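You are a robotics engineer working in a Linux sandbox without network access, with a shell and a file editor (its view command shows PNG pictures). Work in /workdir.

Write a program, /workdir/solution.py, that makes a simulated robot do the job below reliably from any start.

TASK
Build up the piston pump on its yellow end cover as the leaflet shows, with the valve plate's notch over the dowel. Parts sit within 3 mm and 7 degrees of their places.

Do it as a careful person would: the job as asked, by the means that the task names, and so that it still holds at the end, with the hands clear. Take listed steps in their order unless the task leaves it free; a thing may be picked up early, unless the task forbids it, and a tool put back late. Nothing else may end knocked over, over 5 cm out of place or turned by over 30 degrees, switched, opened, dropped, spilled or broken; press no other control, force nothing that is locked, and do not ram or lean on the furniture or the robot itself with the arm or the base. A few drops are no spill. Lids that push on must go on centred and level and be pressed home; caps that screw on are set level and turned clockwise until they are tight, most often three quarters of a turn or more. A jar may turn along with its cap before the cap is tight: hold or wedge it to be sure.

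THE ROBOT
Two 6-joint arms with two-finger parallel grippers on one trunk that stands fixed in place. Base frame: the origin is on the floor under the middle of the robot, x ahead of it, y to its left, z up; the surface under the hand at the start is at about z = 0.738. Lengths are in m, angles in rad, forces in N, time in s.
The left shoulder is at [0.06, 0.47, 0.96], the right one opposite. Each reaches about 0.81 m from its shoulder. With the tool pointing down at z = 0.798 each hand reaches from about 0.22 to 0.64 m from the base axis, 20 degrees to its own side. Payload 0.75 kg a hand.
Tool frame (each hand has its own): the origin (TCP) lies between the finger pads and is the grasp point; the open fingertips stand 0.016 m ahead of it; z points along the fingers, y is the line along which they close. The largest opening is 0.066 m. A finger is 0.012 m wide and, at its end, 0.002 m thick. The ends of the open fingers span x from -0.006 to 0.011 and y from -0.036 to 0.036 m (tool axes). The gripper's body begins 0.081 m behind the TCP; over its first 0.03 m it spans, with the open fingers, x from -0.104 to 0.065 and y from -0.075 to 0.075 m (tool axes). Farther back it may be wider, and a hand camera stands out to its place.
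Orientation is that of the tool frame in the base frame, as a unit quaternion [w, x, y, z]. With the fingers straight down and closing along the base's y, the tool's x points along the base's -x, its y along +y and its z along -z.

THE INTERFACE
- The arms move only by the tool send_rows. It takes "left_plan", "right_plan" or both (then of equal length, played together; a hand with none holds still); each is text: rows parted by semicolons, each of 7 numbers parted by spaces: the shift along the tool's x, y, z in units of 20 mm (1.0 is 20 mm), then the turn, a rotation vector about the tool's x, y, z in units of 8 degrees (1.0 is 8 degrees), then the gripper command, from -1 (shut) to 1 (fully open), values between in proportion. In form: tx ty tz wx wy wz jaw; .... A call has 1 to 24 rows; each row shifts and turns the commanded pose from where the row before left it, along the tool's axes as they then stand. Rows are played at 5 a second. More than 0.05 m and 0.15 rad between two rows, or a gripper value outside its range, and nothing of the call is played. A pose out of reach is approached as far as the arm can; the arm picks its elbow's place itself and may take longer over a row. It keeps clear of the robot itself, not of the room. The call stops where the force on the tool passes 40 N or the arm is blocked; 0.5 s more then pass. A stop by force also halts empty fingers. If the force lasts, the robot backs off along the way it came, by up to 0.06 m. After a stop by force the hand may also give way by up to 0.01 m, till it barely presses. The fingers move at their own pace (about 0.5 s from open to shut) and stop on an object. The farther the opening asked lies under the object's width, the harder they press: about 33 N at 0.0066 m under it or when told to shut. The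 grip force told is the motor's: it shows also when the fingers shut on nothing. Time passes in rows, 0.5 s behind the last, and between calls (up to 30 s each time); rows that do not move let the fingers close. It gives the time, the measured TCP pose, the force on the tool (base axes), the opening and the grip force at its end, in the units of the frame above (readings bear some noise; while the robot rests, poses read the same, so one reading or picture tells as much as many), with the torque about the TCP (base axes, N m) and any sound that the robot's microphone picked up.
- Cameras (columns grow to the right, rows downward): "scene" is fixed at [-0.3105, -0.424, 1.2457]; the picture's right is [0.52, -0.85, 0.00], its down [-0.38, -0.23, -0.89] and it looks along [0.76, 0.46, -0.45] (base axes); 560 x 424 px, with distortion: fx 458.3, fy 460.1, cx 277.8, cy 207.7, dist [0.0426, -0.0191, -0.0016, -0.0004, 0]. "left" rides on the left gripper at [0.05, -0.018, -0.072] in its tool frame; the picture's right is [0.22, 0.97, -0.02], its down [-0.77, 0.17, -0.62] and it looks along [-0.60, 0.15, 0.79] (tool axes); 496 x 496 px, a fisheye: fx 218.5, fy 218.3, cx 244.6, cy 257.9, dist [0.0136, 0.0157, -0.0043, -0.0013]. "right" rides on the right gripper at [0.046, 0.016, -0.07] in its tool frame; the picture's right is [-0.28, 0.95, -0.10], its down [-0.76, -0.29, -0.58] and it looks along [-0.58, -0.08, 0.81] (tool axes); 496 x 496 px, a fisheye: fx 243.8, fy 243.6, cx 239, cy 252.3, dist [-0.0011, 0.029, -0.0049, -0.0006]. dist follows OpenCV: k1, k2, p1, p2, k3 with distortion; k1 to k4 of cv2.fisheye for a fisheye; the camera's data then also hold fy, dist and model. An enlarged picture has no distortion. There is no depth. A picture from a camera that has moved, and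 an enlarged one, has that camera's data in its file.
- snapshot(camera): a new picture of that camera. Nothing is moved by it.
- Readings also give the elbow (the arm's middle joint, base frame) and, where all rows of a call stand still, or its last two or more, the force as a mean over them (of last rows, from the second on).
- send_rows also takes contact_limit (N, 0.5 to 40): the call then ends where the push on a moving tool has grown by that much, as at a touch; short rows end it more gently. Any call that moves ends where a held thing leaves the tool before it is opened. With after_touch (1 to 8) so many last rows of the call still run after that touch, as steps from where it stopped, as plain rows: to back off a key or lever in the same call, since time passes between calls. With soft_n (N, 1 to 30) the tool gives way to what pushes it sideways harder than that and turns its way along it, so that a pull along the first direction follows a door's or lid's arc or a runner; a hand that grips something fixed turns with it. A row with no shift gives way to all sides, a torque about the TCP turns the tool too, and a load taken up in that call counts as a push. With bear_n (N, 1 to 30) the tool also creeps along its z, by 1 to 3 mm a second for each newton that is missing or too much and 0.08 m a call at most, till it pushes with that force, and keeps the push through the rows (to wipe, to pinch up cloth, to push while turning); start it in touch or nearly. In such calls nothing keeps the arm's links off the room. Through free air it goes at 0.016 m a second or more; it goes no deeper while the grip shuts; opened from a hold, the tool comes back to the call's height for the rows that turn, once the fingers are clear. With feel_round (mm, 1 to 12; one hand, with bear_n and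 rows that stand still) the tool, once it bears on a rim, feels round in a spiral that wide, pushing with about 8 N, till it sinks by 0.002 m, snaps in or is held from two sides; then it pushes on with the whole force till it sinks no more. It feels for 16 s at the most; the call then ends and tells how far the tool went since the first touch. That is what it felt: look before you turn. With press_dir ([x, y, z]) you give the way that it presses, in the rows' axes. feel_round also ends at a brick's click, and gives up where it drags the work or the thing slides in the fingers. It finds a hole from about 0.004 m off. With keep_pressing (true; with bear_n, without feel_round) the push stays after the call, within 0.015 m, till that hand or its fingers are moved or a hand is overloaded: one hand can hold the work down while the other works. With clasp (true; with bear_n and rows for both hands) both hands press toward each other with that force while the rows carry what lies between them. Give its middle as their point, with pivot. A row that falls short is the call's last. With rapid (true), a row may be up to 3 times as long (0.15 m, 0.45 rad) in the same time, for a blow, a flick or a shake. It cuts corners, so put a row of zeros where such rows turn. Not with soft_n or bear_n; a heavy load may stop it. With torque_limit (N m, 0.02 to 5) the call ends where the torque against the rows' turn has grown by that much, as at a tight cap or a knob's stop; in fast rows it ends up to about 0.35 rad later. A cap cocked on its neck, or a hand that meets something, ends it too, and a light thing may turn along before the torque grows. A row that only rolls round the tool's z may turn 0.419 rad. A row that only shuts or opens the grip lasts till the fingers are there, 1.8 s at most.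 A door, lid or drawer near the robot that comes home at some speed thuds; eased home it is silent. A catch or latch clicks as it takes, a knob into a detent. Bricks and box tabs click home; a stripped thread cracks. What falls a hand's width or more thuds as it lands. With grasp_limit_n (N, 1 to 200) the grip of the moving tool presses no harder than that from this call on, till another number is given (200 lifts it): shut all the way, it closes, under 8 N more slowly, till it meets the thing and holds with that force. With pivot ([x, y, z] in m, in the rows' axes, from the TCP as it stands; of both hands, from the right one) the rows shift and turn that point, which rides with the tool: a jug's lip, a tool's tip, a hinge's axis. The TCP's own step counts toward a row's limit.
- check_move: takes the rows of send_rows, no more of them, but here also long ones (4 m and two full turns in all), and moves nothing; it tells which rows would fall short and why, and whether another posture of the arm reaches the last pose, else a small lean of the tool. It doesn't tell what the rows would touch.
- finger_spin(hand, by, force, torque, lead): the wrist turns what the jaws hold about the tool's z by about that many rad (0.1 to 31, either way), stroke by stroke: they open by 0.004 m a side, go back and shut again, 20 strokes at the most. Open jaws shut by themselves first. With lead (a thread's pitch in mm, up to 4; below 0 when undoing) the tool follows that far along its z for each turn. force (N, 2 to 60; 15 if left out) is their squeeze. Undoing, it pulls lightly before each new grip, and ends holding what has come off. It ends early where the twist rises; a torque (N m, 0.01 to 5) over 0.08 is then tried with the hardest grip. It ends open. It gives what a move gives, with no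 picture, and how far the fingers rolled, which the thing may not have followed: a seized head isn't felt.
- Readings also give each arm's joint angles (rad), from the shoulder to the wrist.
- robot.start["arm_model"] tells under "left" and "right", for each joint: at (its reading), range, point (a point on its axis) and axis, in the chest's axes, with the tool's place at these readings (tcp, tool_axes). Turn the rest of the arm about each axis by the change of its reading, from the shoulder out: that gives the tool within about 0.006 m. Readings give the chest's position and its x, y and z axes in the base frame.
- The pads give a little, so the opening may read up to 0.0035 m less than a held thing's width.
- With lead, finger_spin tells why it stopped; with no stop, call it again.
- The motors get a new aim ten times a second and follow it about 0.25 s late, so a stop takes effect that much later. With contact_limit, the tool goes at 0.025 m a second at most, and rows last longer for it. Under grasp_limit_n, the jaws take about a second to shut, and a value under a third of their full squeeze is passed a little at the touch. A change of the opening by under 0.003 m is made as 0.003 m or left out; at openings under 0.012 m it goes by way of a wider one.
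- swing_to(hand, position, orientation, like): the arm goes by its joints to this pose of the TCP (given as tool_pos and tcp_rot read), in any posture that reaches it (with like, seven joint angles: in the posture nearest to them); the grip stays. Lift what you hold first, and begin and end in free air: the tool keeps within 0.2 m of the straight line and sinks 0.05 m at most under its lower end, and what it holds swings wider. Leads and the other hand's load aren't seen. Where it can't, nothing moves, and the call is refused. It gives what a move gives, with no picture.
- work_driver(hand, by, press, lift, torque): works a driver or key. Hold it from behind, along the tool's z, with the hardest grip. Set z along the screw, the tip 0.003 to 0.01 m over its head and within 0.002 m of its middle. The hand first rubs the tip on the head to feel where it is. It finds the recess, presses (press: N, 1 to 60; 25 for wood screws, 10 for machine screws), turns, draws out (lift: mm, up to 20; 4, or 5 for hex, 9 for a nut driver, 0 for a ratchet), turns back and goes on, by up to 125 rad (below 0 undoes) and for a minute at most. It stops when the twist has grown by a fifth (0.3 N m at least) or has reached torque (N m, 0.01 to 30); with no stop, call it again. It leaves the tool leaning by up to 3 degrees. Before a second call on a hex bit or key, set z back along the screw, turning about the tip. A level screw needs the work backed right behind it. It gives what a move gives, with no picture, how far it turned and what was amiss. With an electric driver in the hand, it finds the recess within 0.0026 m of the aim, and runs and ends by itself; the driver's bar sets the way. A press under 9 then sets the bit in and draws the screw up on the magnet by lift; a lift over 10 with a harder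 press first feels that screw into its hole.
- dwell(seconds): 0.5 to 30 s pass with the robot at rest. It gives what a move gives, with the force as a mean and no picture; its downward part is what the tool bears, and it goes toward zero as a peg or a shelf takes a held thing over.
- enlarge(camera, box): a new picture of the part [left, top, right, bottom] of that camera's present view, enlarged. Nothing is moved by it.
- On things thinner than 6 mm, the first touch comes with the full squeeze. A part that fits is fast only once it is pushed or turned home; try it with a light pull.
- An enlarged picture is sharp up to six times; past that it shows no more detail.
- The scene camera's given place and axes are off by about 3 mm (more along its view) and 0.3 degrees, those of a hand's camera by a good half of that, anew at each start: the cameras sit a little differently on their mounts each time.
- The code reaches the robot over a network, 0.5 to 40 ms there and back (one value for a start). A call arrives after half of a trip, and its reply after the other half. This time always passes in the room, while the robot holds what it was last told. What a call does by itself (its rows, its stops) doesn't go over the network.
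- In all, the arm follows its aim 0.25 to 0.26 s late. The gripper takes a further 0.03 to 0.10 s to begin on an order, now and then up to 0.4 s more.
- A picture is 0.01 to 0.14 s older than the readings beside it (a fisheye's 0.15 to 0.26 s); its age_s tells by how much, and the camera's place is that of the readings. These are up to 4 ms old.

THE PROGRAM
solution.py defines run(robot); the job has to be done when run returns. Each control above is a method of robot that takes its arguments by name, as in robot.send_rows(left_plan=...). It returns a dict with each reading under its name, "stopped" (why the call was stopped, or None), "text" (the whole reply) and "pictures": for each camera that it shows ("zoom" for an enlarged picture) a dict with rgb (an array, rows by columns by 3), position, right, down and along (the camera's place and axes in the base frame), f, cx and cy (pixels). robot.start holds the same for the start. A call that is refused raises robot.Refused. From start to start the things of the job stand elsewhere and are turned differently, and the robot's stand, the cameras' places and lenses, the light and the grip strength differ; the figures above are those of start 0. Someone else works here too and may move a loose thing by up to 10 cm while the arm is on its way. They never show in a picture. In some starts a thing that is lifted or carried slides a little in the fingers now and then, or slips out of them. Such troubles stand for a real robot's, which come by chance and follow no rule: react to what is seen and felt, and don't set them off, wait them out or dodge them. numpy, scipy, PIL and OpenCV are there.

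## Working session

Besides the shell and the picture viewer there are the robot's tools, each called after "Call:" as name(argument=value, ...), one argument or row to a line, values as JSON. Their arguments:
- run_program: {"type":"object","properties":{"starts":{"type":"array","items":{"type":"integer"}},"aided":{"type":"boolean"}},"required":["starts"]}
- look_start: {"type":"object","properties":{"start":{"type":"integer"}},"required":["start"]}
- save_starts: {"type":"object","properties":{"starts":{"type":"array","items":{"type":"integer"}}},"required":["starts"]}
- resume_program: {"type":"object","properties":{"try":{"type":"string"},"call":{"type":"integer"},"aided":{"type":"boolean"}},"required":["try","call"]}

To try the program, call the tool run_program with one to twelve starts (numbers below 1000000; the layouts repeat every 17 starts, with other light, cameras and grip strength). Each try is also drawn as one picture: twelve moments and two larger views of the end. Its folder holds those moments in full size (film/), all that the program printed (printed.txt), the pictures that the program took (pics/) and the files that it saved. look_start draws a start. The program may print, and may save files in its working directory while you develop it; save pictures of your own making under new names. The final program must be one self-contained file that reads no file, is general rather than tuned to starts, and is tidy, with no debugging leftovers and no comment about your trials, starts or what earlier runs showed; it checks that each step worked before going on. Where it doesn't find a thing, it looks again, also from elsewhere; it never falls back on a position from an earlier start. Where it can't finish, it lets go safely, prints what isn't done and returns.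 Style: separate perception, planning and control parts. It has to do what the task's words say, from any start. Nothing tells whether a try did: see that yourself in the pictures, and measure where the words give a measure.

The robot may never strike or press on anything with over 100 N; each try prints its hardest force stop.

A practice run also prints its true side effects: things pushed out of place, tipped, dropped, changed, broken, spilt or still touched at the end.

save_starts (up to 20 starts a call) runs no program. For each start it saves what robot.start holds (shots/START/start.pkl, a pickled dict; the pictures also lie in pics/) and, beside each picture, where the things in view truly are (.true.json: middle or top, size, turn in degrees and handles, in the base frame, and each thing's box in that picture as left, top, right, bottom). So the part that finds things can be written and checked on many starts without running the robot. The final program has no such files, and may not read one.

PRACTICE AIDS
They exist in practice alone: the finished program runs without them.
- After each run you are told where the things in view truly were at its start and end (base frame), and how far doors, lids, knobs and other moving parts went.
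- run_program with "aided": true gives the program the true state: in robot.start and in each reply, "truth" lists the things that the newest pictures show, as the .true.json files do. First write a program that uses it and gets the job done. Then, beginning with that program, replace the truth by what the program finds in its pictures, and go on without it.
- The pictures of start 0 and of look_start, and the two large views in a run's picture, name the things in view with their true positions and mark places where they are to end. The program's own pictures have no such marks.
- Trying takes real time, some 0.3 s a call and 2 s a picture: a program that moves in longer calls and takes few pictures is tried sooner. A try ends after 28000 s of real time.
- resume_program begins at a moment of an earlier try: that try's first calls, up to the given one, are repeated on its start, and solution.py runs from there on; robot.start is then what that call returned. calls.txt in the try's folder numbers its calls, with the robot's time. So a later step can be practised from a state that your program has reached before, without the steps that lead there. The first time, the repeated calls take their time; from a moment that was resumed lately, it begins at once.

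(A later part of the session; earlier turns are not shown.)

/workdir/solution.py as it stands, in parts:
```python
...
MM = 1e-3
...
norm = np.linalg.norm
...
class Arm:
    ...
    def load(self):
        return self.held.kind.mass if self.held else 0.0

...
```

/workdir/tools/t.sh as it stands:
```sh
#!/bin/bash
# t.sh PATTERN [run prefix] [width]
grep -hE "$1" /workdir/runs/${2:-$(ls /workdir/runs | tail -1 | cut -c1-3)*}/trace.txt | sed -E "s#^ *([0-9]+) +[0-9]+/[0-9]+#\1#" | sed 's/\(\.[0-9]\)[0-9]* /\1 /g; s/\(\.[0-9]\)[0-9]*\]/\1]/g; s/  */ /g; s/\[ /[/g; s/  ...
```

```bash
cd /workdir; cp solution.py solution_060.py; python3 - <<'E'
from tools.lib import *
import re
for d in sorted(glob.glob('/workdir/runs/05[34]_*')):
    L=pickle.load(open(d+'/log.pkl','rb'));T={n:p for n,p,f in L['things'] if f}
    if 'thrust plate' not in T: continue
    c=T['end cover'][:2,3]
    print(d[-12:],'thrust',(T['thrust plate'][:2,3]-c)/MM,'%.1f'%(norm(T['thrust plate'][:2,3]-c)/MM),'shaft top',(T['drive shaft'][:2,3]-c)/MM)
E
for r in 054_start175 054_start180; do tools/t.sh "ROTOR|PICK|PRESS|rec drive|rec end|SITS thr|SITS ret" $r 70 | sed -n '/PICK retainer/,$p' | grep -v "rec " | sed 's/ROTOR //; s/ 7[67]\.[0-9]*\]/]/; s/PICK \([a-z]*\).*/PICK \1/; s/PRESS.*force \([0-9]*\).*/P\1/' | cut -d' ' -f2- | tr '\n' ';' | sed 's/PICK/\nPICK/g; s/right/r/g; s/left/l/g'; echo; done
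```

```text
053_start122 thrust [0.55 0.52] 0.8 shaft top [ 0.53 -0.89]
053_start144 thrust [-0.16 -0.14] 0.2 shaft top [-0.79  0.42]
053_start151 thrust [-0.56  0.83] 1.0 shaft top [-1.09  1.14]
054_start170 thrust [ 1.48 -1.82] 2.3 shaft top [ 1.01 -1.87]
054_start172 thrust [ 0.71 -2.47] 2.6 shaft top [ 0.71 -2.63]
054_start173 thrust [ 0.02 -2.26] 2.3 shaft top [ 0.13 -1.98]
054_start174 thrust [ 1.22 -2.7 ] 3.0 shaft top [ 1.24 -2.51]
054_start175 thrust [ 0.28 -3.12] 3.1 shaft top [ 0.54 -2.86]
054_start176 thrust [ 0.83 -1.09] 1.4 shaft top [ 0.11 -0.71]
054_start179 thrust [ 0.77 -0.05] 0.8 shaft top [-0.11  0.26]
054_start180 thrust [ 0.26 -1.48] 1.5 shaft top [-0.25 -0.8 ]
054_start181 thrust [ 2.23 -2.15] 3.1 shaft top [ 2.15 -1.99]
054_start183 thrust [-0.42 -1.38] 1.4 shaft top [-0.79 -0.77]
054_start184 thrust [ 1.57 -3.28] 3.6 shaft top [ 1.39 -3.39]

PICK retainer;SITS retainer plate [0.3 0.8 0.4] 0.5;l True [0.5 0.0] -80.7;
PICK piston;r True [2.1 -1.2] 174.3;r True [2.0 -1.1] 174.0;P12;P20;r True [1.4 -0.8] 174.7;l True [0.2 -1.6] 147.4;l True [1.0 -2.0] 121.2;
PICK piston;r True [1.4 -2.] 120.9;r True [1.4 -2.3] 121.8;P12;P20;r True [1.6 -1.7] 122.1;l True [-0.2 -0.7] 95.4;l True [-0.3 -0.8] 69.6;
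PICK piston;r True [-0.2 -1.2] 69.1;r True [-0.3 -1.4] 69.6;P12;P20;r True [-0.2 -1.1] 69.7;l True [0.2 -0.8] 42.9;l True [-0.8 -0.4] 15.8;
PICK piston;r True [0.2 -0.5] 16.3;r True [0.5 -0.6] 16.3;P12;P20;r True [0.2 -0.5] 16.7;l True [-0.2 -0.5] -9.9;l True [-0.7 -0.7] -36.3;
PICK piston;r True [-0.4 -0.6] -36.3;r True [-0.4 -0.5] -36.3;P12;P20;r True [-0.1 -0.7] -35.8;l True [0.3 -1.2] -62.9;l True [0.8 -1.0] -88.7;
PICK piston;r True [1.1 -0.9] -88.9;r True [1.2 -0.8] -89.2;P12;P20;r True [1.0 -0.6] -88.7;l True [0.5 -1.0] -115.4;l True [0.2 -1.3] -143.0;
PICK piston;r True [0.8 -0.8] -142.8;r True [0.5 -0.9] -142.9;P12;P20;r True [0.8 -0.6] -142.5;l True [0.2 -1.5] -129.0;
PICK thrust;SITS thrust plate [-0.2 -0.2 -1.4] 0.0;

PICK retainer;SITS retainer plate [-0.6 0.2 0.0] 0.0;l True [-0.3 1.6] -73.1;
PICK piston;r True [-0.8 0.5] 132.8;r True [-1.0 0.2] 132.6;P12;P20;r True [-0.6 0.3] 132.5;l True [0.2 0.2] 106.1;
PICK piston;r True [-1.1 -0.2] 107.3;r True [-1.0 0.1] 107.6;P12;P20;r True [-0.5 0.3] 108.2;l True [0.3 0.7] 81.5;l True [-0.3 -0.1] 54.3;
PICK piston;r True [-0.6 -0.9] 54.0;r True [-0.6 -1.2] 54.3;P12;P20;r True [-0.6 -0.9] 53.9;l True [0.1 0.0] 27.4;
PICK piston;r True [-0.4 -0.8] 27.7;r True [-0.5 -0.8] 27.1;P12;P20;r True [-0.3 -1.1] 27.4;l True [0.3 0.5] 1.1;l True [-0.6 0.7] -25.8;
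PICK piston;r True [-1.3 0.7] -25.9;r True [-1.0 0.9] -25.8;r True [-1.1 0.6] -25.5;r True [-1.2 0.7] -25.6;P12;P20;r True [-1.0 0.8] -25.4;l True [-0.7 1.1] -52.3;l True [-0.3 1.6] -78.6;
PICK piston;r True [-0.6 1.0] -78.2;r True [-0.7 1.2] -78.3;P12;P20;r True [-0.6 1.1] -78.0;l True [-0.1 0.8] -104.3;l True [-0.5 1.0] -130.7;
PICK piston;r True [-0.7 0.9] -130.6;r True [-0.7 1.3] -130.6;P12;P20;r True [-0.6 0.8] -130.5;l True [-0.9 0.8] -122.6;
PICK thrust;SITS thrust plate [0.5 -0.6 -0.9] 0.0;
```

```bash
cd /workdir && tools/t.sh "." 054_start180 130 | sed -n '/CHECKPOINT ck thrust/,$p' | cut -c1-110
```

```text
1230 CHECKPOINT ck thrust plate
1231 follow [469.3 -45.4 844.6] [0.3 -0.2 1.5]
1232 open 50.0 -> 56.8
1233 bear l 2.0 846.7 [-0.7 0.7 0.0] 4.5
1234 bear l 0.0 846.7 [0.0 -0.0 -0.0] -1.0
1235 open 66.0 -> 66.1
1236 fit l retainer plate q0.8 [0.2 -0.2 -0.1] [0.3 0.2 1.6]
1236 ROTOR left True [-0.9 0.8 76.9] -122.6
1238 follow [391.2 -407.7 977.5] [-0.4 -0.5 3.0]
1239 step [0.1 -0.5 -0.7] [-0.0 -0.1 -0.2] f -4.3
1240 step [-0.2 -0.1 -1.3] [-0.0 0.0 -0.1] f -4.5
1241 follow [467.4 -44.9 886.7] [-0.8 -0.1 0.2]
1241 PICK thrust plate [372.6 283.7 768.6] left lean 39 head 4 -> -37 cost 0.7 real 3078 cpu 44
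1242 follow [466.6 -45.0 914.4] [-0.0 0.0 0.9]
1244 follow [362.4 283.0 914.4] [-2.6 2.1 -1.1]
1245 follow [362.4 283.0 824.4] [-3.0 1.2 -3.3]
1245 open 66.0 -> 66.1
1247 fit l thrust plate q0.9 [0.1 1.2 -2.3] [0.0 -0.0 -0.]
1247 rec thrust plate [373.0 284.7 766.8] 0.0 dz -0.3
1248 follow [362.8 284. 791.8] [-0.5 1.2 -1.3]
1248 open 66.0 -> 66.1
1250 fit l thrust plate q1.0 [0.1 -0.5 -0.2] [0.0 -0.0 -0.]
1250 rec thrust plate [373.1 284.2 766.8] 0.0 dz -0.1
1251 step [0.5 -0.3 0.2] [0.6 -0.3 -0.4] f 2.0
1252 step [0.4 0.1 -0.0] [0.7 -0.4 -0.0] f 3.4
1253 step [0.2 0.6 -0.4] [0.7 -0.4 -0.0] f 2.3
1253 APPROACH [0.2 0.6 0.6]
1254 step [-0.2 0.1 0.7] [0.6 -0.3 -0.1] f 2.5
1255 step [-0.5 0.2 0.7] [0.5 -0.2 -0.1] f 2.4
1256 step [0.1 -0.7 0.2] [0.1 -0.1 0.1] f 2.6
1256 LOWER 0.2 f 2.3 -> 2.6
1257 open 55.0 -> 57.4
1258 open 0.0 -> 57.1
1259 bear l 4.0 769.9 [-1.2 0.5 1.6] 10.6
1260 fit l thrust plate q0.8 [1.1 0.0 -0.2] [-1.0 -0.4 -0.]
1260 HELD thrust plate True [-0.8 0.3 -0.6] [0.7 0.0 0.9] tilt 5.5 M 0.28
1261 step [-0.3 0.2 1.2] [-0.2 -0.2 -0.5] f -6.9
1262 step [0.9 0.3 2.1] [-0.4 -0.0 -0.4] f -6.4
1263 step [1.0 -0.0 2.2] [-0.4 -0.0 -0.5] f -6.6
1264 follow [362.7 283.5 825.7] [0.9 -1.2 3.0]
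1265 follow [406.9 -10.1 909.9] [0.8 1.3 -0.2]
1267 fit l thrust plate q0.8 [-0.3 -0.0 1.2] [3.1 -0.4 0.0]
1267 HELD thrust plate True [2.4 0.6 1.9] [0.5 -0.0 -1.1] tilt 3.3 M 0.07
1268 fit end cover None
1269 fit l drive shaft q0.9 [0.8 -0.2 -0.0] [0.1 -0.0 -0.]
1269 rec drive shaft [467.4 -57.0 879.4] -72.7 dz 0.2
1270 follow [458.7 -50.3 904.8] [-0.0 -0.2 1.9]
1272 fit l thrust plate q0.9 [0.1 0.1 -0.] [-1.5 1.4 -0.]
1272 HELD thrust plate True [-1.1 -1.5 -0.9] [0.1 -0.1 0.0] tilt 1.9 M 0.08
1273 step [0.7 1.5 -3.4] [0.0 -0.3 0.3] f -2.9
1274 step [-0.6 0.1 1.3] [-0.0 -0.0 0.3] f -3.5
1275 step [-0.6 0.1 1.9] [-0.1 0.1 0.2] f -2.2
1276 step [-0.7 0.3 0.9] [-0.1 0.2 0.2] f -2.4
1276 APPROACH [-0.7 0.3 0.9]
1277 step [-0.6 0.1 0.0] [-0.3 1.1 0.0] f -0.3
1278 step [-0.6 -0.4 1.3] [-0.4 1.2 0.] f 0.0
1279 step [-0.7 -0.5 1.8] [-0.4 1.2 0.0] f 1.0
1280 step [0.6 0.1 1.5] [-0.6 1.1 0.0] f -0.4
1280 LOWER -0.2 f -2.4 -> -0.4
1280 ENTER True
1281 step [0.0 0.3 0.4] [-0.5 0.6 0.4] f -0.2
1282 step [0.5 -0.3 3.5] [-0.6 0.8 0.4] f 0.0
1283 step [0.8 -0.8 4.4] [-0.7 0.9 0.4] f 0.8
1284 step [0.9 -0.3 4.3] [-0.6 0.8 0.4] f 0.1
1285 step [0.7 0. 2.2] [-0.5 0.6 0.4] f -0.6
1286 step [1.1 -0.4 2.9] [-0.5 0.6 0.3] f -1.1
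1287 step [0.8 -0.7 3.6] [-0.3 0.5 0.1] f -0.6
1288 step [1.1 -1.0 3.7] [-0.2 0.5 -0.0] f -1.2
1289 step [1.3 -1.5 1.6] [-0.4 1.4 0.0] f 1.4
1289 LOWER 0.4 f -0.4 -> 1.4
1289 INSERT thrust plate None
1290 open 66.0 -> 65.8
1291 follow [458.2 -51.8 890.3] [1.5 -1.1 -0.8]
1292 follow [459.8 -52.9 904.4] [0.9 -1.7 -0.9]
1293 follow [422.1 -39.5 904.7] [0.1 -0.3 0.5]
1293 open 66.0 -> 65.8
1296 fit l end cover q1.0 [-0.3 -0.0 -0.1] [-0.0 0.0 0.0]
1296 rec end cover [468.5 -56.7 771.7] -72.7 dz 0.0
1297 fit l drive shaft q0.9 [0.8 0.7 -0.3] [-0.0 0.0 -0.]
1297 rec drive shaft [468.2 -57.5 879.3] -72.7 dz -0.2
1298 fit l thrust plate q0.8 [0.8 0.3 -1.0] [0.2 0.5 0.]
1298 SITS thrust plate [0.5 -0.6 -0.9] 0.0
1299 follow [394.7 405.1 985.1] [-0.8 -0.4 0.1]
1299 END real 3160 cpu 45
```

```bash
cd /workdir; cat src/76_fitter.py src/78_job.py
```

```text
class Fitter:
    """Puts held parts on the pump and sees them home."""

    def __init__(self, pump, mover, steady):
        self.pump, self.bench, self.mover, self.steady = pump, pump.bench, mover, steady

    def _check_hold(self, arm):
        arm.settle()
        Handler.check_grip(arm)
        if not self.bench.observe_held(arm):
            raise Failed(f"the {arm.held.kind.name} cannot be made out in the fingers")

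    def _look_at_guides(self, arm, kind):
        """Measures what a part has to be lined up with; tells whether any of it was seen."""
        seen = [self.bench.observe(arm, guide) for guide in self.pump.guides(kind)]
        if kind is PISTON:
            return self.bench.observe_rotor(arm) or self.steady.present and self.bench.observe_rotor(self.steady.arm)
        return any(seen)

    def _seated(self, arm, heading, height=0.0):
        """The tool pose in which the held part is that far over its seat."""
        kind = arm.held.kind
        return shifted(arm.placing(self.pump.seat(kind), heading, kind.symmetry), height * UP)

    def _line_up(self, arm, heading):
        """Brings the held part over its seat, by way of a place from where the camera sees past it."""
        kind, pump = arm.held.kind, self.pump
        over = self._seated(arm, heading, pump.hover(kind) + 4 * MM)
        sight = apply(over, arm.hold[:3, 3]) - apply(over, self.bench.calibration.mount(arm.hand)[:3, 3])
        shadow = max(kind.radius + sight @ direction(heading), 0) * kind.height / -sight[2]
        aside = pump.part(COVER).top - pump.seat(kind)[:3, 3] - (0.032 + kind.radius + shadow) * direction(heading)
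        self.mover.travel(arm, shifted(over, aside * [1, 1, 0]), 0.7)
        if kind is PISTON:
            self.steady.hold()
        self._check_hold(arm)
        if not self._look_at_guides(arm, kind):
            raise Failed("the pump is not where it was")
        arm.follow(straight(arm.tool, self._seated(arm, heading, pump.hover(kind))), 0.4)
        self._check_hold(arm)
        if kind is PISTON:
            self.bench.observe_rotor(arm)

    def _show_piston(self, arm, heading):
        """Holds the piston before the steadying hand's camera, as its own sees it only end on."""
        watcher, slant = self.steady.arm, self.steady.lean + 12 * DEG
        place = watcher.camera[:3, 3] + 0.135 * (np.sin(slant) * direction(self.steady.heading) - np.cos(slant) * UP)
        self.mover.travel(arm, arm.placing(upright(place), heading, 0), 0.7)
        self._check_hold(arm)
        self.bench.observe_swing(arm, watcher)

    @staticmethod
    def _rounds(kind):
        """For each round, where a part is tried in turn, in mm outward from the shoulder and across.

        An arm that bears down slides outward. A slender part, which may hang askew, is tried all round.
        """
        middle = np.array([-0.5, 0, 0])
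        ring = [middle + 2.2 * direction(sixth * TURN / 6) for sixth in (3, 1, 5, 2, 4, 0)]
        if kind is PISTON:
            return [[aim] for aim in (middle, middle, middle, *ring)]
        return 2 * [[middle, *ring] if kind is SHAFT else [(-0.7, 0, 0), (-1.2, 0.8, 0), (-1.2, -0.8, 0), (-2, 0, 0)]]

    def _enter(self, arm, heading, aim):
        """Lowers the held part onto what guides it; tells whether it went on."""
        kind = arm.held.kind
        mouth, bite = self._seated(arm, heading, self.pump.entry(kind)), (7.5 if kind is PISTON else 5.5) * MM
        goal = shifted(mouth, rot_z(arm.chain.bearing(mouth[:3, 3])) @ aim * MM)
        arm.approach(shifted(goal, 2 * MM * UP), arm.foot, self.pump.leeway(kind))
        if (arm.lower(shifted(goal, -bite * UP), arm.foot, 4 * MM, 5.0) < 3.6 * MM
                and (kind is not VALVE or norm(arm.miss(mouth, arm.foot)[:2]) < 2.2 * MM)):
            return True
        arm.lift(0.011, arm.foot, 0.011)
        self._check_hold(arm)
        return False

    def _sink(self, arm, heading):
        """Takes an entered part down to where it is let go; a piston's tip only has to find the bore."""
        kind = arm.held.kind
        goal = self._seated(arm, heading, self.pump.release(kind))
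        if kind is PISTON:
            return arm.press(goal, arm.hold[:3, 3], 12.0) < 8.9 * MM and self.bench.observe_held(arm)
        return arm.lower(goal, arm.foot, 0.013) < 5 * MM

    def insert(self, arm, heading):
        """Lines the held part up and lowers it as far as the fingers can."""
        kind = arm.held.kind
        for aims in self._rounds(kind):
            self._line_up(arm, heading)
            if any(self._enter(arm, heading, aim) for aim in aims) and self._sink(arm, heading):
                return
            below = -arm.miss(self._seated(arm, heading, self.pump.hover(kind)), arm.foot)[2]
            arm.lift(below, arm.foot, max(below - 8 * MM, 0))
            if kind is PISTON:
                self.steady.relax()
                self._show_piston(arm, heading)
        raise Failed(f"the {kind.name} does not go in")

    def _press_piston(self, piston, plan, force):
        """Pushes a piston home with the tips of the closed fingers."""
        arm, height = self.mover.arms[plan.hand], self.pump.height_of(piston)
        spot = piston.top - height * UP - 2 * MM * direction(plan.place_heading)
        goal = shifted(grip_pose(1.5 * MM, plan.place_heading, min(plan.lean, 48 * DEG)), spot)
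        point = apply(inverse(goal), spot)
        self.mover.travel(arm, shifted(goal, (height + 0.014) * UP), 0.6)
        arm.set_opening(0.0)
        self.steady.hold()
        arm.approach(shifted(goal, (height + 5 * MM) * UP), point, 2 * MM)
        arm.press(goal, point, force)
        self.steady.relax()

    def inspect(self, thing, plan):
        """Looks where a part has come to rest over its seat; tells whether it is there."""
        arm, kind, seen = self.mover.arms[plan.hand], thing.kind, False
        seat = self.pump.seat(kind)[:3, 3]
        spin = wrap(plan.place_heading - arm.chain.bearing(seat)) * -SIDE[arm.hand]
        for back, side in ((0.05, 0.0), (0.035, 1.0), (0.035, -1.0)):
            self.mover.look_from(arm, seat - back * direction(plan.place_heading + side), 0.25, spin, 38 * DEG)
            self._look_at_guides(arm, kind)
            if self.bench.find_over(arm, thing, self.pump.seat(kind), self.pump.hover(kind) - 0.014):
                if seen or kind is PISTON or self.pump.is_home(thing):
                    return True
                seen = True
        return seen

    def finish(self, thing, plan):
        """Sees a part that rests over its seat home."""
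        for force in (20.0, 20.0, 24.0, 28.0):
            if thing.kind is PISTON:
                self._press_piston(thing, plan, force)
            if not self.inspect(thing, plan):
                self.bench.lose(thing)
                raise Failed(f"the {thing.kind.name} is not to be seen on the pump")
            if self.pump.is_home(thing):
                self.pump.accept(thing)
                return
            if not self.pump.is_started(thing):
                break
        raise Failed(f"the {thing.kind.name} stays {self.pump.height_of(thing) / MM:.0f} mm over its seat")


class Job:
    """Fits the parts one after the other, and puts things in order after a mishap."""

    TRIES = 8

    def __init__(self, robot):
        mounts = {hand: inverse(read_tool(robot.start, hand)) @ camera_pose(robot.start["pictures"][hand])
                  for hand in SIDE}
        self.calibration = Calibration(mounts)
        self.bench = Bench(self.calibration)
        self.pump = Pump(self.bench)
        self.planner = Planner(self.calibration)
        self.mover = Mover(robot, self.bench, self.planner)
        self.scout = Scout(self.bench, self.mover)
        self.steady = Steady(self.pump, self.mover)
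        self.handler = Handler(self.bench, self.mover)
        self.fitter = Fitter(self.pump, self.mover, self.steady)
        self.plan = None    # how the latest part was taken to the pump

    def gather_pistons(self):
        """Moves the pistons that the right hand could hardly reach past the growing pump."""
        def onward(station):
            crowded = replace(station, solids=station.solids + self.pump.finished_solids())
            return 0.0 if self.planner.can_reach("right", crowded) else np.inf

        for piston in self.bench.all(PISTON):
            if onward(self.handler.station(piston)):
                self.handler.relocate(piston, "right", onward)

    def choose(self, kind):
        """The part of that kind that is easiest to fit, and the way to do it; it is moved first if need be."""
        if not self.bench.all(kind, fitted=False):
            self.steady.leave()
            self.scout.survey()
        occupant = self.pump.occupant(kind)
        things = [occupant] if occupant else self.bench.all(kind, fitted=False)
        if not things:
            raise Hopeless(f"the {kind.name} cannot be found")

        def way(station):
            return self.planner.plan(station, self.pump.station(kind), ["right"] if kind is PISTON else SIDE,
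                                     kind.symmetry)

        def onward(station):
            return plan.cost if (plan := way(station)) else np.inf

        for _ in range(4):
            if kind is PISTON:
                self.steady.stand_by()
            options = [(thing, plan) for thing in things
                       if not lies(thing.pose) and (plan := way(self.handler.station(thing)))]
            if options:
                return min(options, key=lambda option: option[1].cost)
            self.steady.leave()
            hand = "right" if kind is PISTON else self.mover.nearest_arm(things[0].top).hand
            if not any(self.handler.relocate(thing, hand, onward) for thing in things):
                break
        for thing in things:
            self.bench.lose(thing)
        raise Failed(f"the {kind.name} is out of reach")

    def fit_next(self):
        kind = self.pump.to_do()[0]
        if kind is not PISTON and self.steady.present:
            self.steady.stand_by()
            self.steady.leave()
        thing = self.pump.occupant(kind)
        if thing and self.pump.is_started(thing):
            self.steady.stand_by()
        elif thing is None or not self.pump.is_home(thing):
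            thing, self.plan = self.choose(kind)
            self.planner.tried_plans.append(self.plan)
            if kind is PISTON and thing is self.pump.occupant(kind):
                self.steady.hold()
            arm = self.handler.pick(thing, self.plan)
            self.fitter.insert(arm, self.plan.place_heading)
            self.handler.let_go(arm, self.pump.station(kind))
        self.fitter.finish(thing, self.plan)

    def empty_hands(self):
        for arm in self.mover.arms.values():
            if arm.held:
                if self.steady.gripping:
                    self.steady.relax()
                    self.steady.hold()
                self.handler.empty(arm)
        self.steady.leave()

    def recover(self):
        """Empties the hands and finds out how things stand."""
        self.empty_hands()
        if self.bench.fixtures and self.pump.to_do():
            self.scout.check_cover()
            kind = self.pump.to_do()[0]
            thing = Thing(kind, self.pump.seat(kind))
            if self.plan and self.bench.lost_near(kind, thing.top):
                self.bench.things.append(thing)
                if not self.fitter.inspect(thing, self.plan):
                    self.bench.lose(thing)
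            self.scout.search()

    def withdraw(self):
        self.empty_hands()
        for arm in self.mover.arms.values():
            self.mover.park(arm)

    def attempt(self, step):
        """Runs a step until it works, and recovers in between."""
        for count in range(1, self.TRIES + 1):
            try:
                if count > 1:
                    self.recover()
                step()
                self.planner.tried_plans = []
                return
            except TROUBLES as trouble:
                if count == self.TRIES or isinstance(trouble, Hopeless):
                    raise
                print(f"Trying again: {trouble}")

    def assemble(self):
        self.attempt(self.scout.survey)
        self.attempt(self.gather_pistons)
        while self.pump.to_do():
            self.attempt(self.fit_next)
```

```bash
cd /workdir; cat src/55_pump.py src/60_control.py src/72_steady.py
```

```text
class Pump:
    """Where the parts belong, given those that are fitted so far."""

    BEARING_DEPTH = 11 * MM    # the shaft has some play, and leans about a point that far under the cover's face

    def __init__(self, bench):
        self.bench = bench

    def part(self, kind):
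        return self.bench.all(kind, fitted=True)[0]

    def to_do(self):
        """The kinds of the parts that are still to be fitted, in their order."""
        return ORDER[sum(thing.fitted for thing in self.bench.things if thing.kind is not COVER):]

    def guides(self, kind):
        """The fitted parts that a part has to be lined up with."""
        kinds = {VALVE: [], SHAFT: [], RETAINER: [SHAFT, BARREL], PISTON: []}.get(kind, [SHAFT])
        return [self.part(other) for other in (COVER, *kinds)]

    def seat(self, kind):
        """The pose in which the next part of that kind belongs."""
        cover = self.part(COVER)
        if kind is PISTON:
            position = apply(self.part(RETAINER).pose, BORES[len(self.bench.all(PISTON, fitted=True))])
        elif kind in (VALVE, SHAFT):
            position = cover.top
        else:
            share = (self.mouth(kind) + self.BEARING_DEPTH) / (SHAFT.seated + self.BEARING_DEPTH)
            position = cover.top + share * (self.part(SHAFT).top - cover.top)
        yaw = yaw_of(self.part(BARREL).pose if kind is RETAINER else cover.pose)
        return upright([*position[:2], cover.top[2] + kind.seated], yaw)

    def height_of(self, thing):
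        """How far a part that comes next is over its seat."""
        return thing.top[2] - self.seat(thing.kind)[2, 3]

    def occupant(self, kind):
        """The part of that kind that rests over the next seat and does not count as fitted, or None."""
        return next((thing for thing in self.bench.all(kind, fitted=False)
                     if level_distance(thing.pose, self.seat(kind)) < 9 * MM and not lies(thing.pose)), None)

    def is_started(self, thing):
        """Whether a part is a piston whose tip has entered the barrel."""
        tip = PISTON.seated - PISTON.height
        return thing.kind is PISTON and tip + self.height_of(thing) < BARREL.seated - 5 * MM

    def is_home(self, thing):
        kind, seat = thing.kind, self.seat(thing.kind)
        if kind is VALVE and (abs(wrap(yaw_of(thing.pose) - yaw_of(seat))) > 6 * DEG
                              or level_distance(thing.pose, seat) > 1.5 * MM):
            return False
        return (self.height_of(thing) < {VALVE: 1.1, PISTON: 1.3, SPRING: 5}.get(kind, 2.6) * MM
                and tilt_of(thing.pose) < 6 * DEG)

    def accept(self, thing):
        """Counts a part that is home as fitted."""
        thing.pose = upright(thing.top - self.height_of(thing) * UP, yaw_of(thing.pose))
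        thing.level, thing.fitted = COVER.height + thing.kind.seated, True

    def finished_solids(self):
        cover = self.part(COVER).pose
        return [Solid(shifted(cover, kind.seated * UP), kind.seated, kind.radius) for kind in (SHAFT, THRUST)]

    @staticmethod
    def leeway(kind):
        """How well a part has to be lined up before it is lowered."""
        return {VALVE: 1.0, BARREL: 2.0, RETAINER: 0.9, PISTON: 1.2}.get(kind, 1.3) * MM

    @staticmethod
    def mouth(kind):
        """How high over the cover's face a part first meets what guides it."""
        return {VALVE: 6 * MM, SHAFT: 3.5 * MM, RETAINER: GUIDE.seated, PISTON: RETAINER.seated}.get(kind, SHAFT.seated)

    def entry(self, kind):
        """How far over its seat a part is then."""
        return self.mouth(kind) + kind.height - kind.seated

    @staticmethod
    def hover(kind):
        """How far over its seat a part has to be to move freely over the pump."""
        tallest = VALVE.seated if kind in (VALVE, SHAFT) else SHAFT.seated
        return tallest + 0.014 + kind.height - kind.seated

    @staticmethod
    def release(kind):
        """How far over its seat a part is let go; the fingers have no room between the pistons' heads."""
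        return 12 * MM if kind is PISTON else 0.0

    def station(self, kind):
        return Station(shifted(self.seat(kind), self.release(kind) * UP), kind.grip_depth,
                       min(2 * kind.radius + 8 * MM, FULL_OPENING), self.hover(kind) - self.release(kind),
                       self.bench.solids(self.occupant(kind)), kind.mass)


# ------------------------------------------------------------------------------------------------
# Control
# ------------------------------------------------------------------------------------------------

class Failed(Exception):
    """A step did not work."""


class Hopeless(Failed):
    """Trying again would not help."""


TROUBLES = (Failed, np.linalg.LinAlgError, cv2.error)


def read_tool(reply, hand):
    w, x, y, z = reply[hand + "_tcp_rot"]
    return make_pose(Rotation.from_quat([x, y, z, w]).as_matrix(), reply[hand + "_tool_pos"])


class Slack:
    """Learns how far each joint's aim has to lead it.

    The lead is a slow drift, a sag under weight, friction against the way it goes, and an
    offset that comes anew whenever the robot is asked for another orientation.
    """

    FRICTION = np.array([4.5, 13, 7, 1.5, 1.5, 1.5]) * 1e-3
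    OFFSET = np.array([2, 3, 4.5, 5, 5, 5]) * 1e-3
    NOISE = np.array([0.9, 2, 1.6, 1.5, 1.5, 1.5]) * 1e-3
    BLOCKED = 0.07    # a joint that lags by more has met something

    def __init__(self):
        self.terms = np.outer(self.FRICTION, [0, 0, 1, 0])
        self.covariance = np.array([np.diag([0.01, 0.004, 0.3 * f, 0])**2 for f in self.FRICTION])

    def lead(self, torques, ways):
        return self.terms[:, 0] + self.terms[:, 1] * torques + self.terms[:, 2] * ways + self.terms[:, 3]

    def renew_offset(self):
        self.terms[:, 3] = self.covariance[:, 3] = self.covariance[:, :, 3] = 0
        self.covariance[:, 3, 3] = self.OFFSET**2

    def learn(self, leads, torques, ways, travel):
        if abs(leads - self.lead(torques, ways)).max() > self.BLOCKED:
            return
        for joint, (terms, covariance) in enumerate(zip(self.terms, self.covariance)):
            covariance[0, 0] += 0.004**2 * travel
            covariance[3, 3] += (0.5 * self.NOISE[joint])**2
            features = np.array([1, torques[joint], ways[joint], 1])
            surprise = leads[joint] - terms @ features
            if ways[joint]:
                gain = covariance @ features / (features @ covariance @ features + self.NOISE[joint]**2)
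                terms += gain * surprise
                covariance -= np.outer(gain, features @ covariance)
                terms[2] = max(terms[2], 0.2 * self.FRICTION[joint])
            else:
                terms[3] += surprise - np.clip(surprise, -terms[2], terms[2])


class Arm:
    """Moves one arm to true poses, works its gripper and takes its pictures."""

    ROW_SHIFT, ROW_TURN = 0.04, 0.13
    LEAST_MOVE = 0.0007
    IDLE_COST = np.array([150, 400, 200])
    STIFFNESS = np.array([210, 210, 200, 65, 70, 20])
    PRESS_GAIN = 550
    PRECISION = spread_of(0.25 * MM, 1.0 * MM, 0.7 * DEG, 1.0 * DEG)

    def __init__(self, robot, hand, calibration):
        self.robot, self.hand, self.calibration = robot, hand, calibration
        self.chain = CHAINS[hand]
        self.slack = Slack()
        self.jaw = 1.0
        self.held = None    # the thing in the fingers
        self.hold = None    # its pose in the tool frame
        self.lens = Lens(robot.start["pictures"][hand])
        self.partner = None
        self.forget_aim(robot.start)

    @property
    def load(self):
        return self.held.kind.mass if self.held else 0.0

    @property
    def stance(self):
        return Stance(self.hand, self.joints, self.load)

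    @property
    def tool(self):
        return self.calibration.tool(self.stance)

    @property
    def camera(self):
        return self.calibration.camera(self.stance)

    @property
    def foot(self):
        """The middle of the held part's lower end, in the tool frame."""
        return apply(self.hold, -self.held.kind.height * UP)

    @property
    def grips(self):
        """Whether the fingers stand as far apart as the held part is wide."""
        return -5.5 * MM < self.opening - 2 * self.held.kind.radius < 1.5 * MM

    def _read(self, reply):
        """Takes the joint angles that agree best with all of the rounded readings."""
        joints = np.delete(np.array(reply[self.hand + "_joint angles"], float), 2)
        back = inverse(self.chain.forward(joints))
        weights = np.array([10, 10, 10, 1, 1, 1])
        rows = np.vstack([adjoint(back) @ self.chain.screws(joints) * weights[:, None], np.eye(6)])
        wanted = np.append(to_motion(back @ read_tool(reply, self.hand)) * weights, np.zeros(6))
        self.joints = joints + np.linalg.lstsq(rows, wanted, rcond=None)[0]
        self.opening = reply[self.hand + "_width"]
        self.upward_force = reply[self.hand + "_ft_force"][2]

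    def _call(self, control, **arguments):
        try:
            return getattr(self.robot, control)(**arguments)
        except self.robot.Refused as refusal:
            raise Failed(str(refusal)) from refusal

    def _rows(self, start, end, jaw):
        motion = to_motion(inverse(self.chain.forward(start)) @ self.chain.forward(end))
        if norm(motion[:3]) > 0.049 or norm(motion[3:]) > 0.148:
            middle = (start + end) / 2
            return self._rows(start, middle, jaw) + self._rows(middle, end, jaw)
        return [" ".join(f"{v:.6f}" for v in (*motion[:3] / 0.02, *motion[3:] / (8 * DEG), jaw))]

    def _send(self, aims, jaws=None):
        """Plays one row for each set of joint aims."""
        rows = []
        for aim, jaw in zip(aims, [self.jaw] * len(aims) if jaws is None else jaws):
            aim = np.clip(self.aim + wrap(aim - self.aim), Chain.LOWER, Chain.UPPER)
            rows += self._rows(self.aim, aim, jaw)
            self.aim, self.jaw = aim, jaw
        for first in range(0, len(rows), 24):
            reply = self._call("send_rows", **{self.hand + "_plan": "; ".join(rows[first:first + 24])})
            self._read(reply)
            if reply["stopped"] or "out of reach" in reply["text"]:
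                for arm in (self, self.partner) if reply["stopped"] else (self,):
                    arm.forget_aim(reply)
                raise Failed(reply["stopped"] or "the arm cannot go there")

    def forget_aim(self, reply):
        """Notes that the aim is about where the arm is, as at the start and after a call that was cut short."""
        self._read(reply)
        self.aim, self.aim_known = self.joints, False

    def _restate_aim(self):
        """Gives the aim as a pose, as rows can only shift it."""
        pose = self.chain.forward(self.aim)
        x, y, z, w = Rotation.from_matrix(pose[:3, :3]).as_quat().tolist()
        self._read(self._call("swing_to", hand=self.hand, position=pose[:3, 3].tolist(), orientation=[w, x, y, z],
                              like=np.insert(self.aim, 2, 0.0).tolist()))
        self.aim_known = True

    def _lead(self, joints, ways):
        return self.slack.lead(self.chain.weight_torques(joints, self.load), ways)

    def _push_torques(self, joints, force):
        return self.chain.weight_torques(joints, force / 9.81) - self.chain.weight_torques(joints, 0)

    def _drive(self, aims, ways, free=True):
        """Plays the aims and, in free air, learns from where the joints end."""
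        before = self.joints
        self._send(aims)
        if free and self.aim_known:
            self.slack.learn(self.aim - self.joints, self.chain.weight_torques(self.joints, self.load),
                             ways * (abs(self.joints - before) > self.LEAST_MOVE), norm(self.joints - before))

    def _joints_for(self, tool):
        return self.calibration.joints(self.hand, tool, self.load)

    def follow(self, poses, speed=1.0):
        """Moves through the poses, starting and ending gently."""
        steps = [to_motion(inverse(a) @ b) for a, b in zip(poses, poses[1:])]
        rows = np.cumsum([0] + [max(norm(s[:3]) / self.ROW_SHIFT, norm(s[3:]) / self.ROW_TURN)
                                for s in steps]) / speed
        count = int(rows[-1]) + 3
        pace = np.minimum(np.minimum(np.arange(count), np.arange(count)[::-1]) + 1, 3)
        marks = np.append(0, np.cumsum(pace)) * rows[-1] / pace.sum()
        knots = np.unwrap([self._joints_for(tool) for tool in poses], axis=0)
        path = np.column_stack([np.interp(marks, rows, column) for column in knots.T])
        change = np.diff(path, axis=0)
        ways = np.sign(change) * (abs(change) > self.LEAST_MOVE)
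        self.slack.renew_offset()
        self._drive([joints + self._lead(joints, way) for joints, way in zip(path[1:], ways)], ways[-1])
        if not self.aim_known:
            self._restate_aim()

    def bear(self, poses, force):
        """Plays one row for each pose while the hand presses down with about that force."""
        aims = []
        for joints in map(self._joints_for, poses):
            torques = self._push_torques(joints, force)
            aims.append(joints + torques / self.STIFFNESS + self._lead(joints, np.clip(torques, -1, 1)))
        self._send(aims)

    def _best_shift(self, goal, point):
        """The shift of the aim that brings the point (in the tool frame) nearest to the goal.

        While one of the first three joints is held by friction, the wrist alone answers a shift,
        and tips the tool. Returns the shift, the way each joint goes, and the motion left over.
        """
        tool = self.tool
        wrist = apply(tool, -Chain.HAND * UP)
        screws = adjoint(upright(-wrist)) @ self.chain.screws(self._joints_for(tool))
        axes, carry = screws[3:, :3], screws[:3, :3]
        sliding = np.vstack([carry, np.zeros((3, 3))]) / self.PRECISION[:, None]
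        stuck = np.vstack([skew(apply(tool, point) - wrist) @ axes, -axes]) / self.PRECISION[:, None]
        wanted = np.append(-self.miss(goal, point), to_motion(goal @ inverse(tool))[3:]) / self.PRECISION
        low, high = ((self.joints + self._lead(self.joints, way) - self.aim)[:3] for way in (-1, 1))
        options = []
        for ways in map(np.array, itertools.product((-1, 0, 1), repeat=3)):
            change = np.where(ways > 0, high, low) * abs(ways)
            effect = np.vstack([np.where(ways, sliding, stuck), np.diag(np.where(ways, 1, self.IDLE_COST))])
            change += np.linalg.lstsq(effect, np.append(wanted - stuck @ change, np.zeros(3)), rcond=None)[0]
            idle = np.clip(change, low, high)
            left = wanted - sliding @ (change - idle) - stuck @ idle
            doubt = 0.2 * (sliding - stuck) * idle**2 / (high - low)
            moves = np.append(change - idle, -np.linalg.solve(screws[3:, 3:], axes @ change))
            options.append((left @ left + (doubt**2).sum(), carry @ change, np.sign(moves), left * self.PRECISION))
        return min(options, key=lambda option: option[0])[1:]

    def step(self, goal, point, free=True, push=0.0):
        """One short move toward a pose, keeping up a downward push; the aim is turned only if need be."""
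        if norm(self.miss(goal, point)[:2]) > 0.025:
            raise Failed("the arm does not follow")
        shift, ways, left = self._best_shift(goal, point)
        count = int(norm(self.miss(goal, point)) / (4 * MM if free else 2 * MM)) + 1
        shares = np.append(np.arange(1, count + 1) / count, 1)
        if norm(left[3:]) < 1.3 * DEG and abs(left[2]) < 2.5 * MM:
            aims = [self.chain.solve(shifted(self.chain.forward(self.aim), share * shift)) for share in shares]
        else:
            change = wrap(self._joints_for(goal) - self.joints)
            ways = np.sign(change)
            self.slack.renew_offset()
            lead = self._lead(self.joints, ways) + self._push_torques(self.joints, push) / self.STIFFNESS
            aims = [self.joints + share * change + lead for share in shares]
        self._drive(aims, ways, free)

    def placing(self, pose, heading, symmetry):
        """The tool pose that gives the held part a pose, with a heading near the given one."""
        turn = wrap(heading - heading_of(inverse(with_yaw(pose, 0)) @ pose @ inverse(self.hold)))
        if symmetry:
            turn -= wrap(turn, TURN / symmetry)
        return pose @ upright((0, 0, 0), turn) @ inverse(self.hold)

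    def miss(self, goal, point):
        return apply(self.tool, point) - apply(goal, point)

    def approach(self, goal, point, tolerance):
        """Comes down onto a pose in free air, and again from higher while the point ends too far aside."""
        for rise in np.array([0, 14, 14, 14, 14, 14]) * MM:
            if rise:
                self.step(shifted(goal, rise * UP), point)
            for height in np.array([36, 24, 14, 9, 5.5, 3, 1, 0]) * MM:
                if self.miss(goal, point)[2] > height + 0.7 * MM:
                    self.step(shifted(goal, height * UP), point)
                *aside, above = self.miss(goal, point)
                if above < 1.7 * MM and norm(aside) < tolerance:
                    return
                if above > height + 0.011:
                    raise Failed("something is in the way")
            tolerance *= 1.1

    def lower(self, goal, point, stride, force=6.0):
        """Goes down until the point is at the goal or something bears that force; returns the height left."""
        stalls, unloaded = 0, self.upward_force
        while (left := self.miss(goal, point)[2]) > 0.8 * MM:
            push = self.upward_force - unloaded
            if stalls > 5 or push > force + (0 if stalls > 1 else 8):
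                break
            drop = min(stride, 0.6 * left + 1.2 * MM, left + 0.3 * MM) + min(stalls, 2) * 1.5 * MM
            self.step(shifted(goal, (left - drop) * UP), point, False, max(push - 1, 0))
            stalls = stalls + 1 if left - self.miss(goal, point)[2] < 0.6 * MM else 0
        return left

    def press(self, goal, point, limit):
        """Pushes straight down, harder while the point lags, up to a force; returns the height left."""
        force, trim = 0.0, np.zeros(2)
        while (left := self.miss(goal, point)[2]) > 0 and force < limit:
            height = max(left - 5 * MM, -2.5 * MM)
            self.bear([shifted(goal, [*trim, height])], force)
            *aside, above = self.miss(goal, point)
            force = max(force + self.PRESS_GAIN * (above - height), 0)
            trim = 0.8 * trim - 0.7 * (aside - np.clip(aside, -0.8 * MM, 0.8 * MM))
        self.bear([self.tool] * 2, 0.0)
        return left

    def lift(self, height, point, gentle=0.0):
        """Goes straight up, in short corrected steps over the first, gentle part of the way."""
        start = self.tool
        for rise in np.linspace(0, gentle, int(gentle / 0.011) + 2)[1:] if gentle else []:
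            self.step(shifted(start, rise * UP), point, free=False)
        if height > gentle + 2 * MM:
            self.follow(straight(self.tool, shifted(start, height * UP)), 0.4)

    def settle(self):
        """Waits until the arm has stopped creeping."""
        for _ in range(4):
            before = self.tool
            self._send([self.aim])
            if norm(self.tool[:3, 3] - before[:3, 3]) < 0.35 * MM:
                return

    def set_opening(self, opening, rows=1):
        """Opens or closes the fingers over that many rows and waits for them."""
        jaw = float(np.clip(2 * opening / FULL_OPENING - 1, -1, 1))
        if abs(jaw - self.jaw) > 0.01:
            now = np.clip(2 * self.opening / FULL_OPENING - 1, -1, 1)
            jaws = [*np.linspace(now, jaw, rows + 1)[1:], jaw]
            self._send([self.aim] * len(jaws), jaws)

    def _view(self, picture, plane):
        tool = camera_pose(picture) @ inverse(self.calibration.nominal_mounts[self.hand])
        stance = Stance(self.hand, self.chain.solve(tool), self.load)
        return View(picture, stance, self.calibration.mount(self.hand), self.opening,
                    inverse(self.calibration.camera(stance)) @ plane)

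    def snapshot(self):
        picture = self._call("snapshot", camera=self.hand)["pictures"][self.hand]
        return self._view(picture, upright(self.calibration.table * UP))

    def zoom(self, pose, radius, depth):
        """An enlarged view of a disc and that depth under it; None if it is out of the picture."""
        local = inverse(self.camera) @ pose
        if local[2, 3] < np.cos(Lens.FIELD) * norm(local[:3, 3]):
            return None
        box = self.lens.box_round(apply(local, cylinder_points(radius, depth)))
        picture = self._call("enlarge", camera=self.hand, box=box)["pictures"]["zoom"]
        return self._view(picture, pose @ upright(-depth * UP))


class Steady:
    """The left hand, holding the retainer down on its guide while the right one fits the pistons.

    The pistons are a friction fit in the retainer and would tip it. The same hand turns the
    retainer from bore to bore, so that each piston goes in on the side where there is room.
    """

    PITCH = TURN / 7
    STROKE = 27 * DEG
    BACKLASH = 4 * DEG    # the barrel, which the pistons drag along, lags the retainer by this

    def __init__(self, pump, mover):
        self.pump, self.bench, self.mover = pump, pump.bench, mover
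        self.arm = mover.arms["left"]
        self.heading = self.lean = None
        self.ahead = 0.0    # how far the hand is turned anticlockwise from its heading
        self.gripping = False
        self.force = 6.0

    @property
    def present(self):
        return self.heading is not None

    def _station(self):
        return Station(upright(self.pump.part(RETAINER).top), 11 * MM, FULL_OPENING, 0.03, self.bench.solids())

    def _look(self):
        if not self.bench.observe_rotor(self.arm):
            raise Failed("the retainer plate cannot be made out on the pump")

    def _turn_wanted(self):
        """How far clockwise the retainer has to go next; zero once that is not worth a stroke.

        With no piston in, its holes go over the bores; with all in, it is squared up with the cover.
        """
        retainer, count = self.pump.part(RETAINER), len(self.bench.all(PISTON, fitted=True))
        last_place, yaw = CHAINS["right"].bearing(retainer.top) + 228 * DEG, yaw_of(retainer.pose)
        if count == 0:
            retainer.pose = upright(retainer.top, yaw + (last_place - TURN / 4 - yaw) // self.PITCH * self.PITCH)
        if count in (0, 7):
            offset = wrap(yaw - yaw_of(self.pump.part(COVER if count else BARREL).pose), self.PITCH)
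            return offset if abs(offset) > 3 * DEG else 0.0
        x, y, _ = self.pump.seat(PISTON)[:3, 3] - retainer.top
        return self.STROKE if wrap(np.arctan2(y, x) - last_place) > 0 else 0.0

    def _come(self):
        station = self._station()
        grip = self.mover.planner.steadying_grip(self.arm.hand, station, self.STROKE)
        if grip is None:
            raise Hopeless("there is no room to hold the retainer plate")
        self.mover.travel(self.arm, station.grip(*grip, station.rise))
        self.heading, self.lean = grip
        self.mover.parked.add(self.arm.hand)
        self.arm.set_opening(FULL_OPENING)
        self.arm.settle()
        self._look()
        self._go(0)

    def _go(self, ahead):
        self.ahead = ahead
        self.arm.follow(straight(self.arm.tool, self._station().grip(self.heading + ahead, self.lean)), 0.8)
        self._centre()

    def _centre(self):
        """Centres the open fingers on the retainer, and before they rise if they have slid under it."""
        goal = self._station().grip(self.heading + self.ahead, self.lean)
        point = apply(inverse(goal), self.pump.part(RETAINER).top)
        for _ in range(4):
            miss = self.arm.miss(goal, point)
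            if norm(miss) > 2.8 * MM:
                caught = miss[2] < -4 * MM and abs(miss @ goal[:3, 1]) > 2 * MM
                self.arm.step(shifted(goal, caught * miss * UP), point)

    def _close(self):
        self.gripping = True
        self.arm.set_opening(2 * RETAINER.radius - 8 * MM, rows=4)
        return self.arm.tool

    def _turn(self, angle):
        self._go(max(angle, 0))
        grip, retainer = self._close(), self.pump.part(RETAINER).pose
        excess = np.sign(angle) * self.BACKLASH if self.bench.all(PISTON, fitted=True) else 0.0
        angles = [*(np.array([0, 0.15, 0.4, 0.65, 0.88, 1, 1]) * (angle + excess)), angle + excess / 2, angle]
        turned = [retainer @ upright((0, 0, 0), -each) for each in angles]
        self.ahead -= angle
        self.arm.bear([pose @ inverse(retainer) @ grip for pose in turned], min(self.force, 2.0))
        self.bench.set_rotor(turned[-1])
        self.relax()
        self._look()

    def stand_by(self):
        """Turns the next bore into its working place, and waits with open fingers round the retainer."""
        if not self.present:
            self._come()
        for _ in range(6):
            if self.pump.to_do()[0] is PISTON and self.pump.occupant(PISTON) or not (angle := self._turn_wanted()):
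                self.bench.standing_hand = hand_solids(self.arm.tool)
                return
            self._turn(angle)
        raise Failed("the retainer plate does not turn")

    def hold(self):
        """Bears down on the retainer, and less hard from then on if the fingers slide down its rim."""
        while not self.gripping:
            grip = self._close()
            self.arm.bear([grip] * 2, self.force)
            if grip[2, 3] - self.arm.tool[2, 3] > 1.5 * MM and self.force > 0:
                self.force -= 2.0
                self.relax()

    def relax(self):
        if self.gripping:
            self.arm.bear([self.arm.tool], 0.0)
            self.arm.set_opening(FULL_OPENING)
            self.gripping = False
            self._centre()

    def leave(self):
        """Lets go and lifts the hand clear of the pump."""
        if self.present:
            self.mover.park(self.mover.arms["right"])
            self.relax()
            self.arm.lift(0.04, FINGER_END * UP, 0.02)
            self.heading, self.bench.standing_hand = None, []
            self.mover.parked.discard(self.arm.hand)
```

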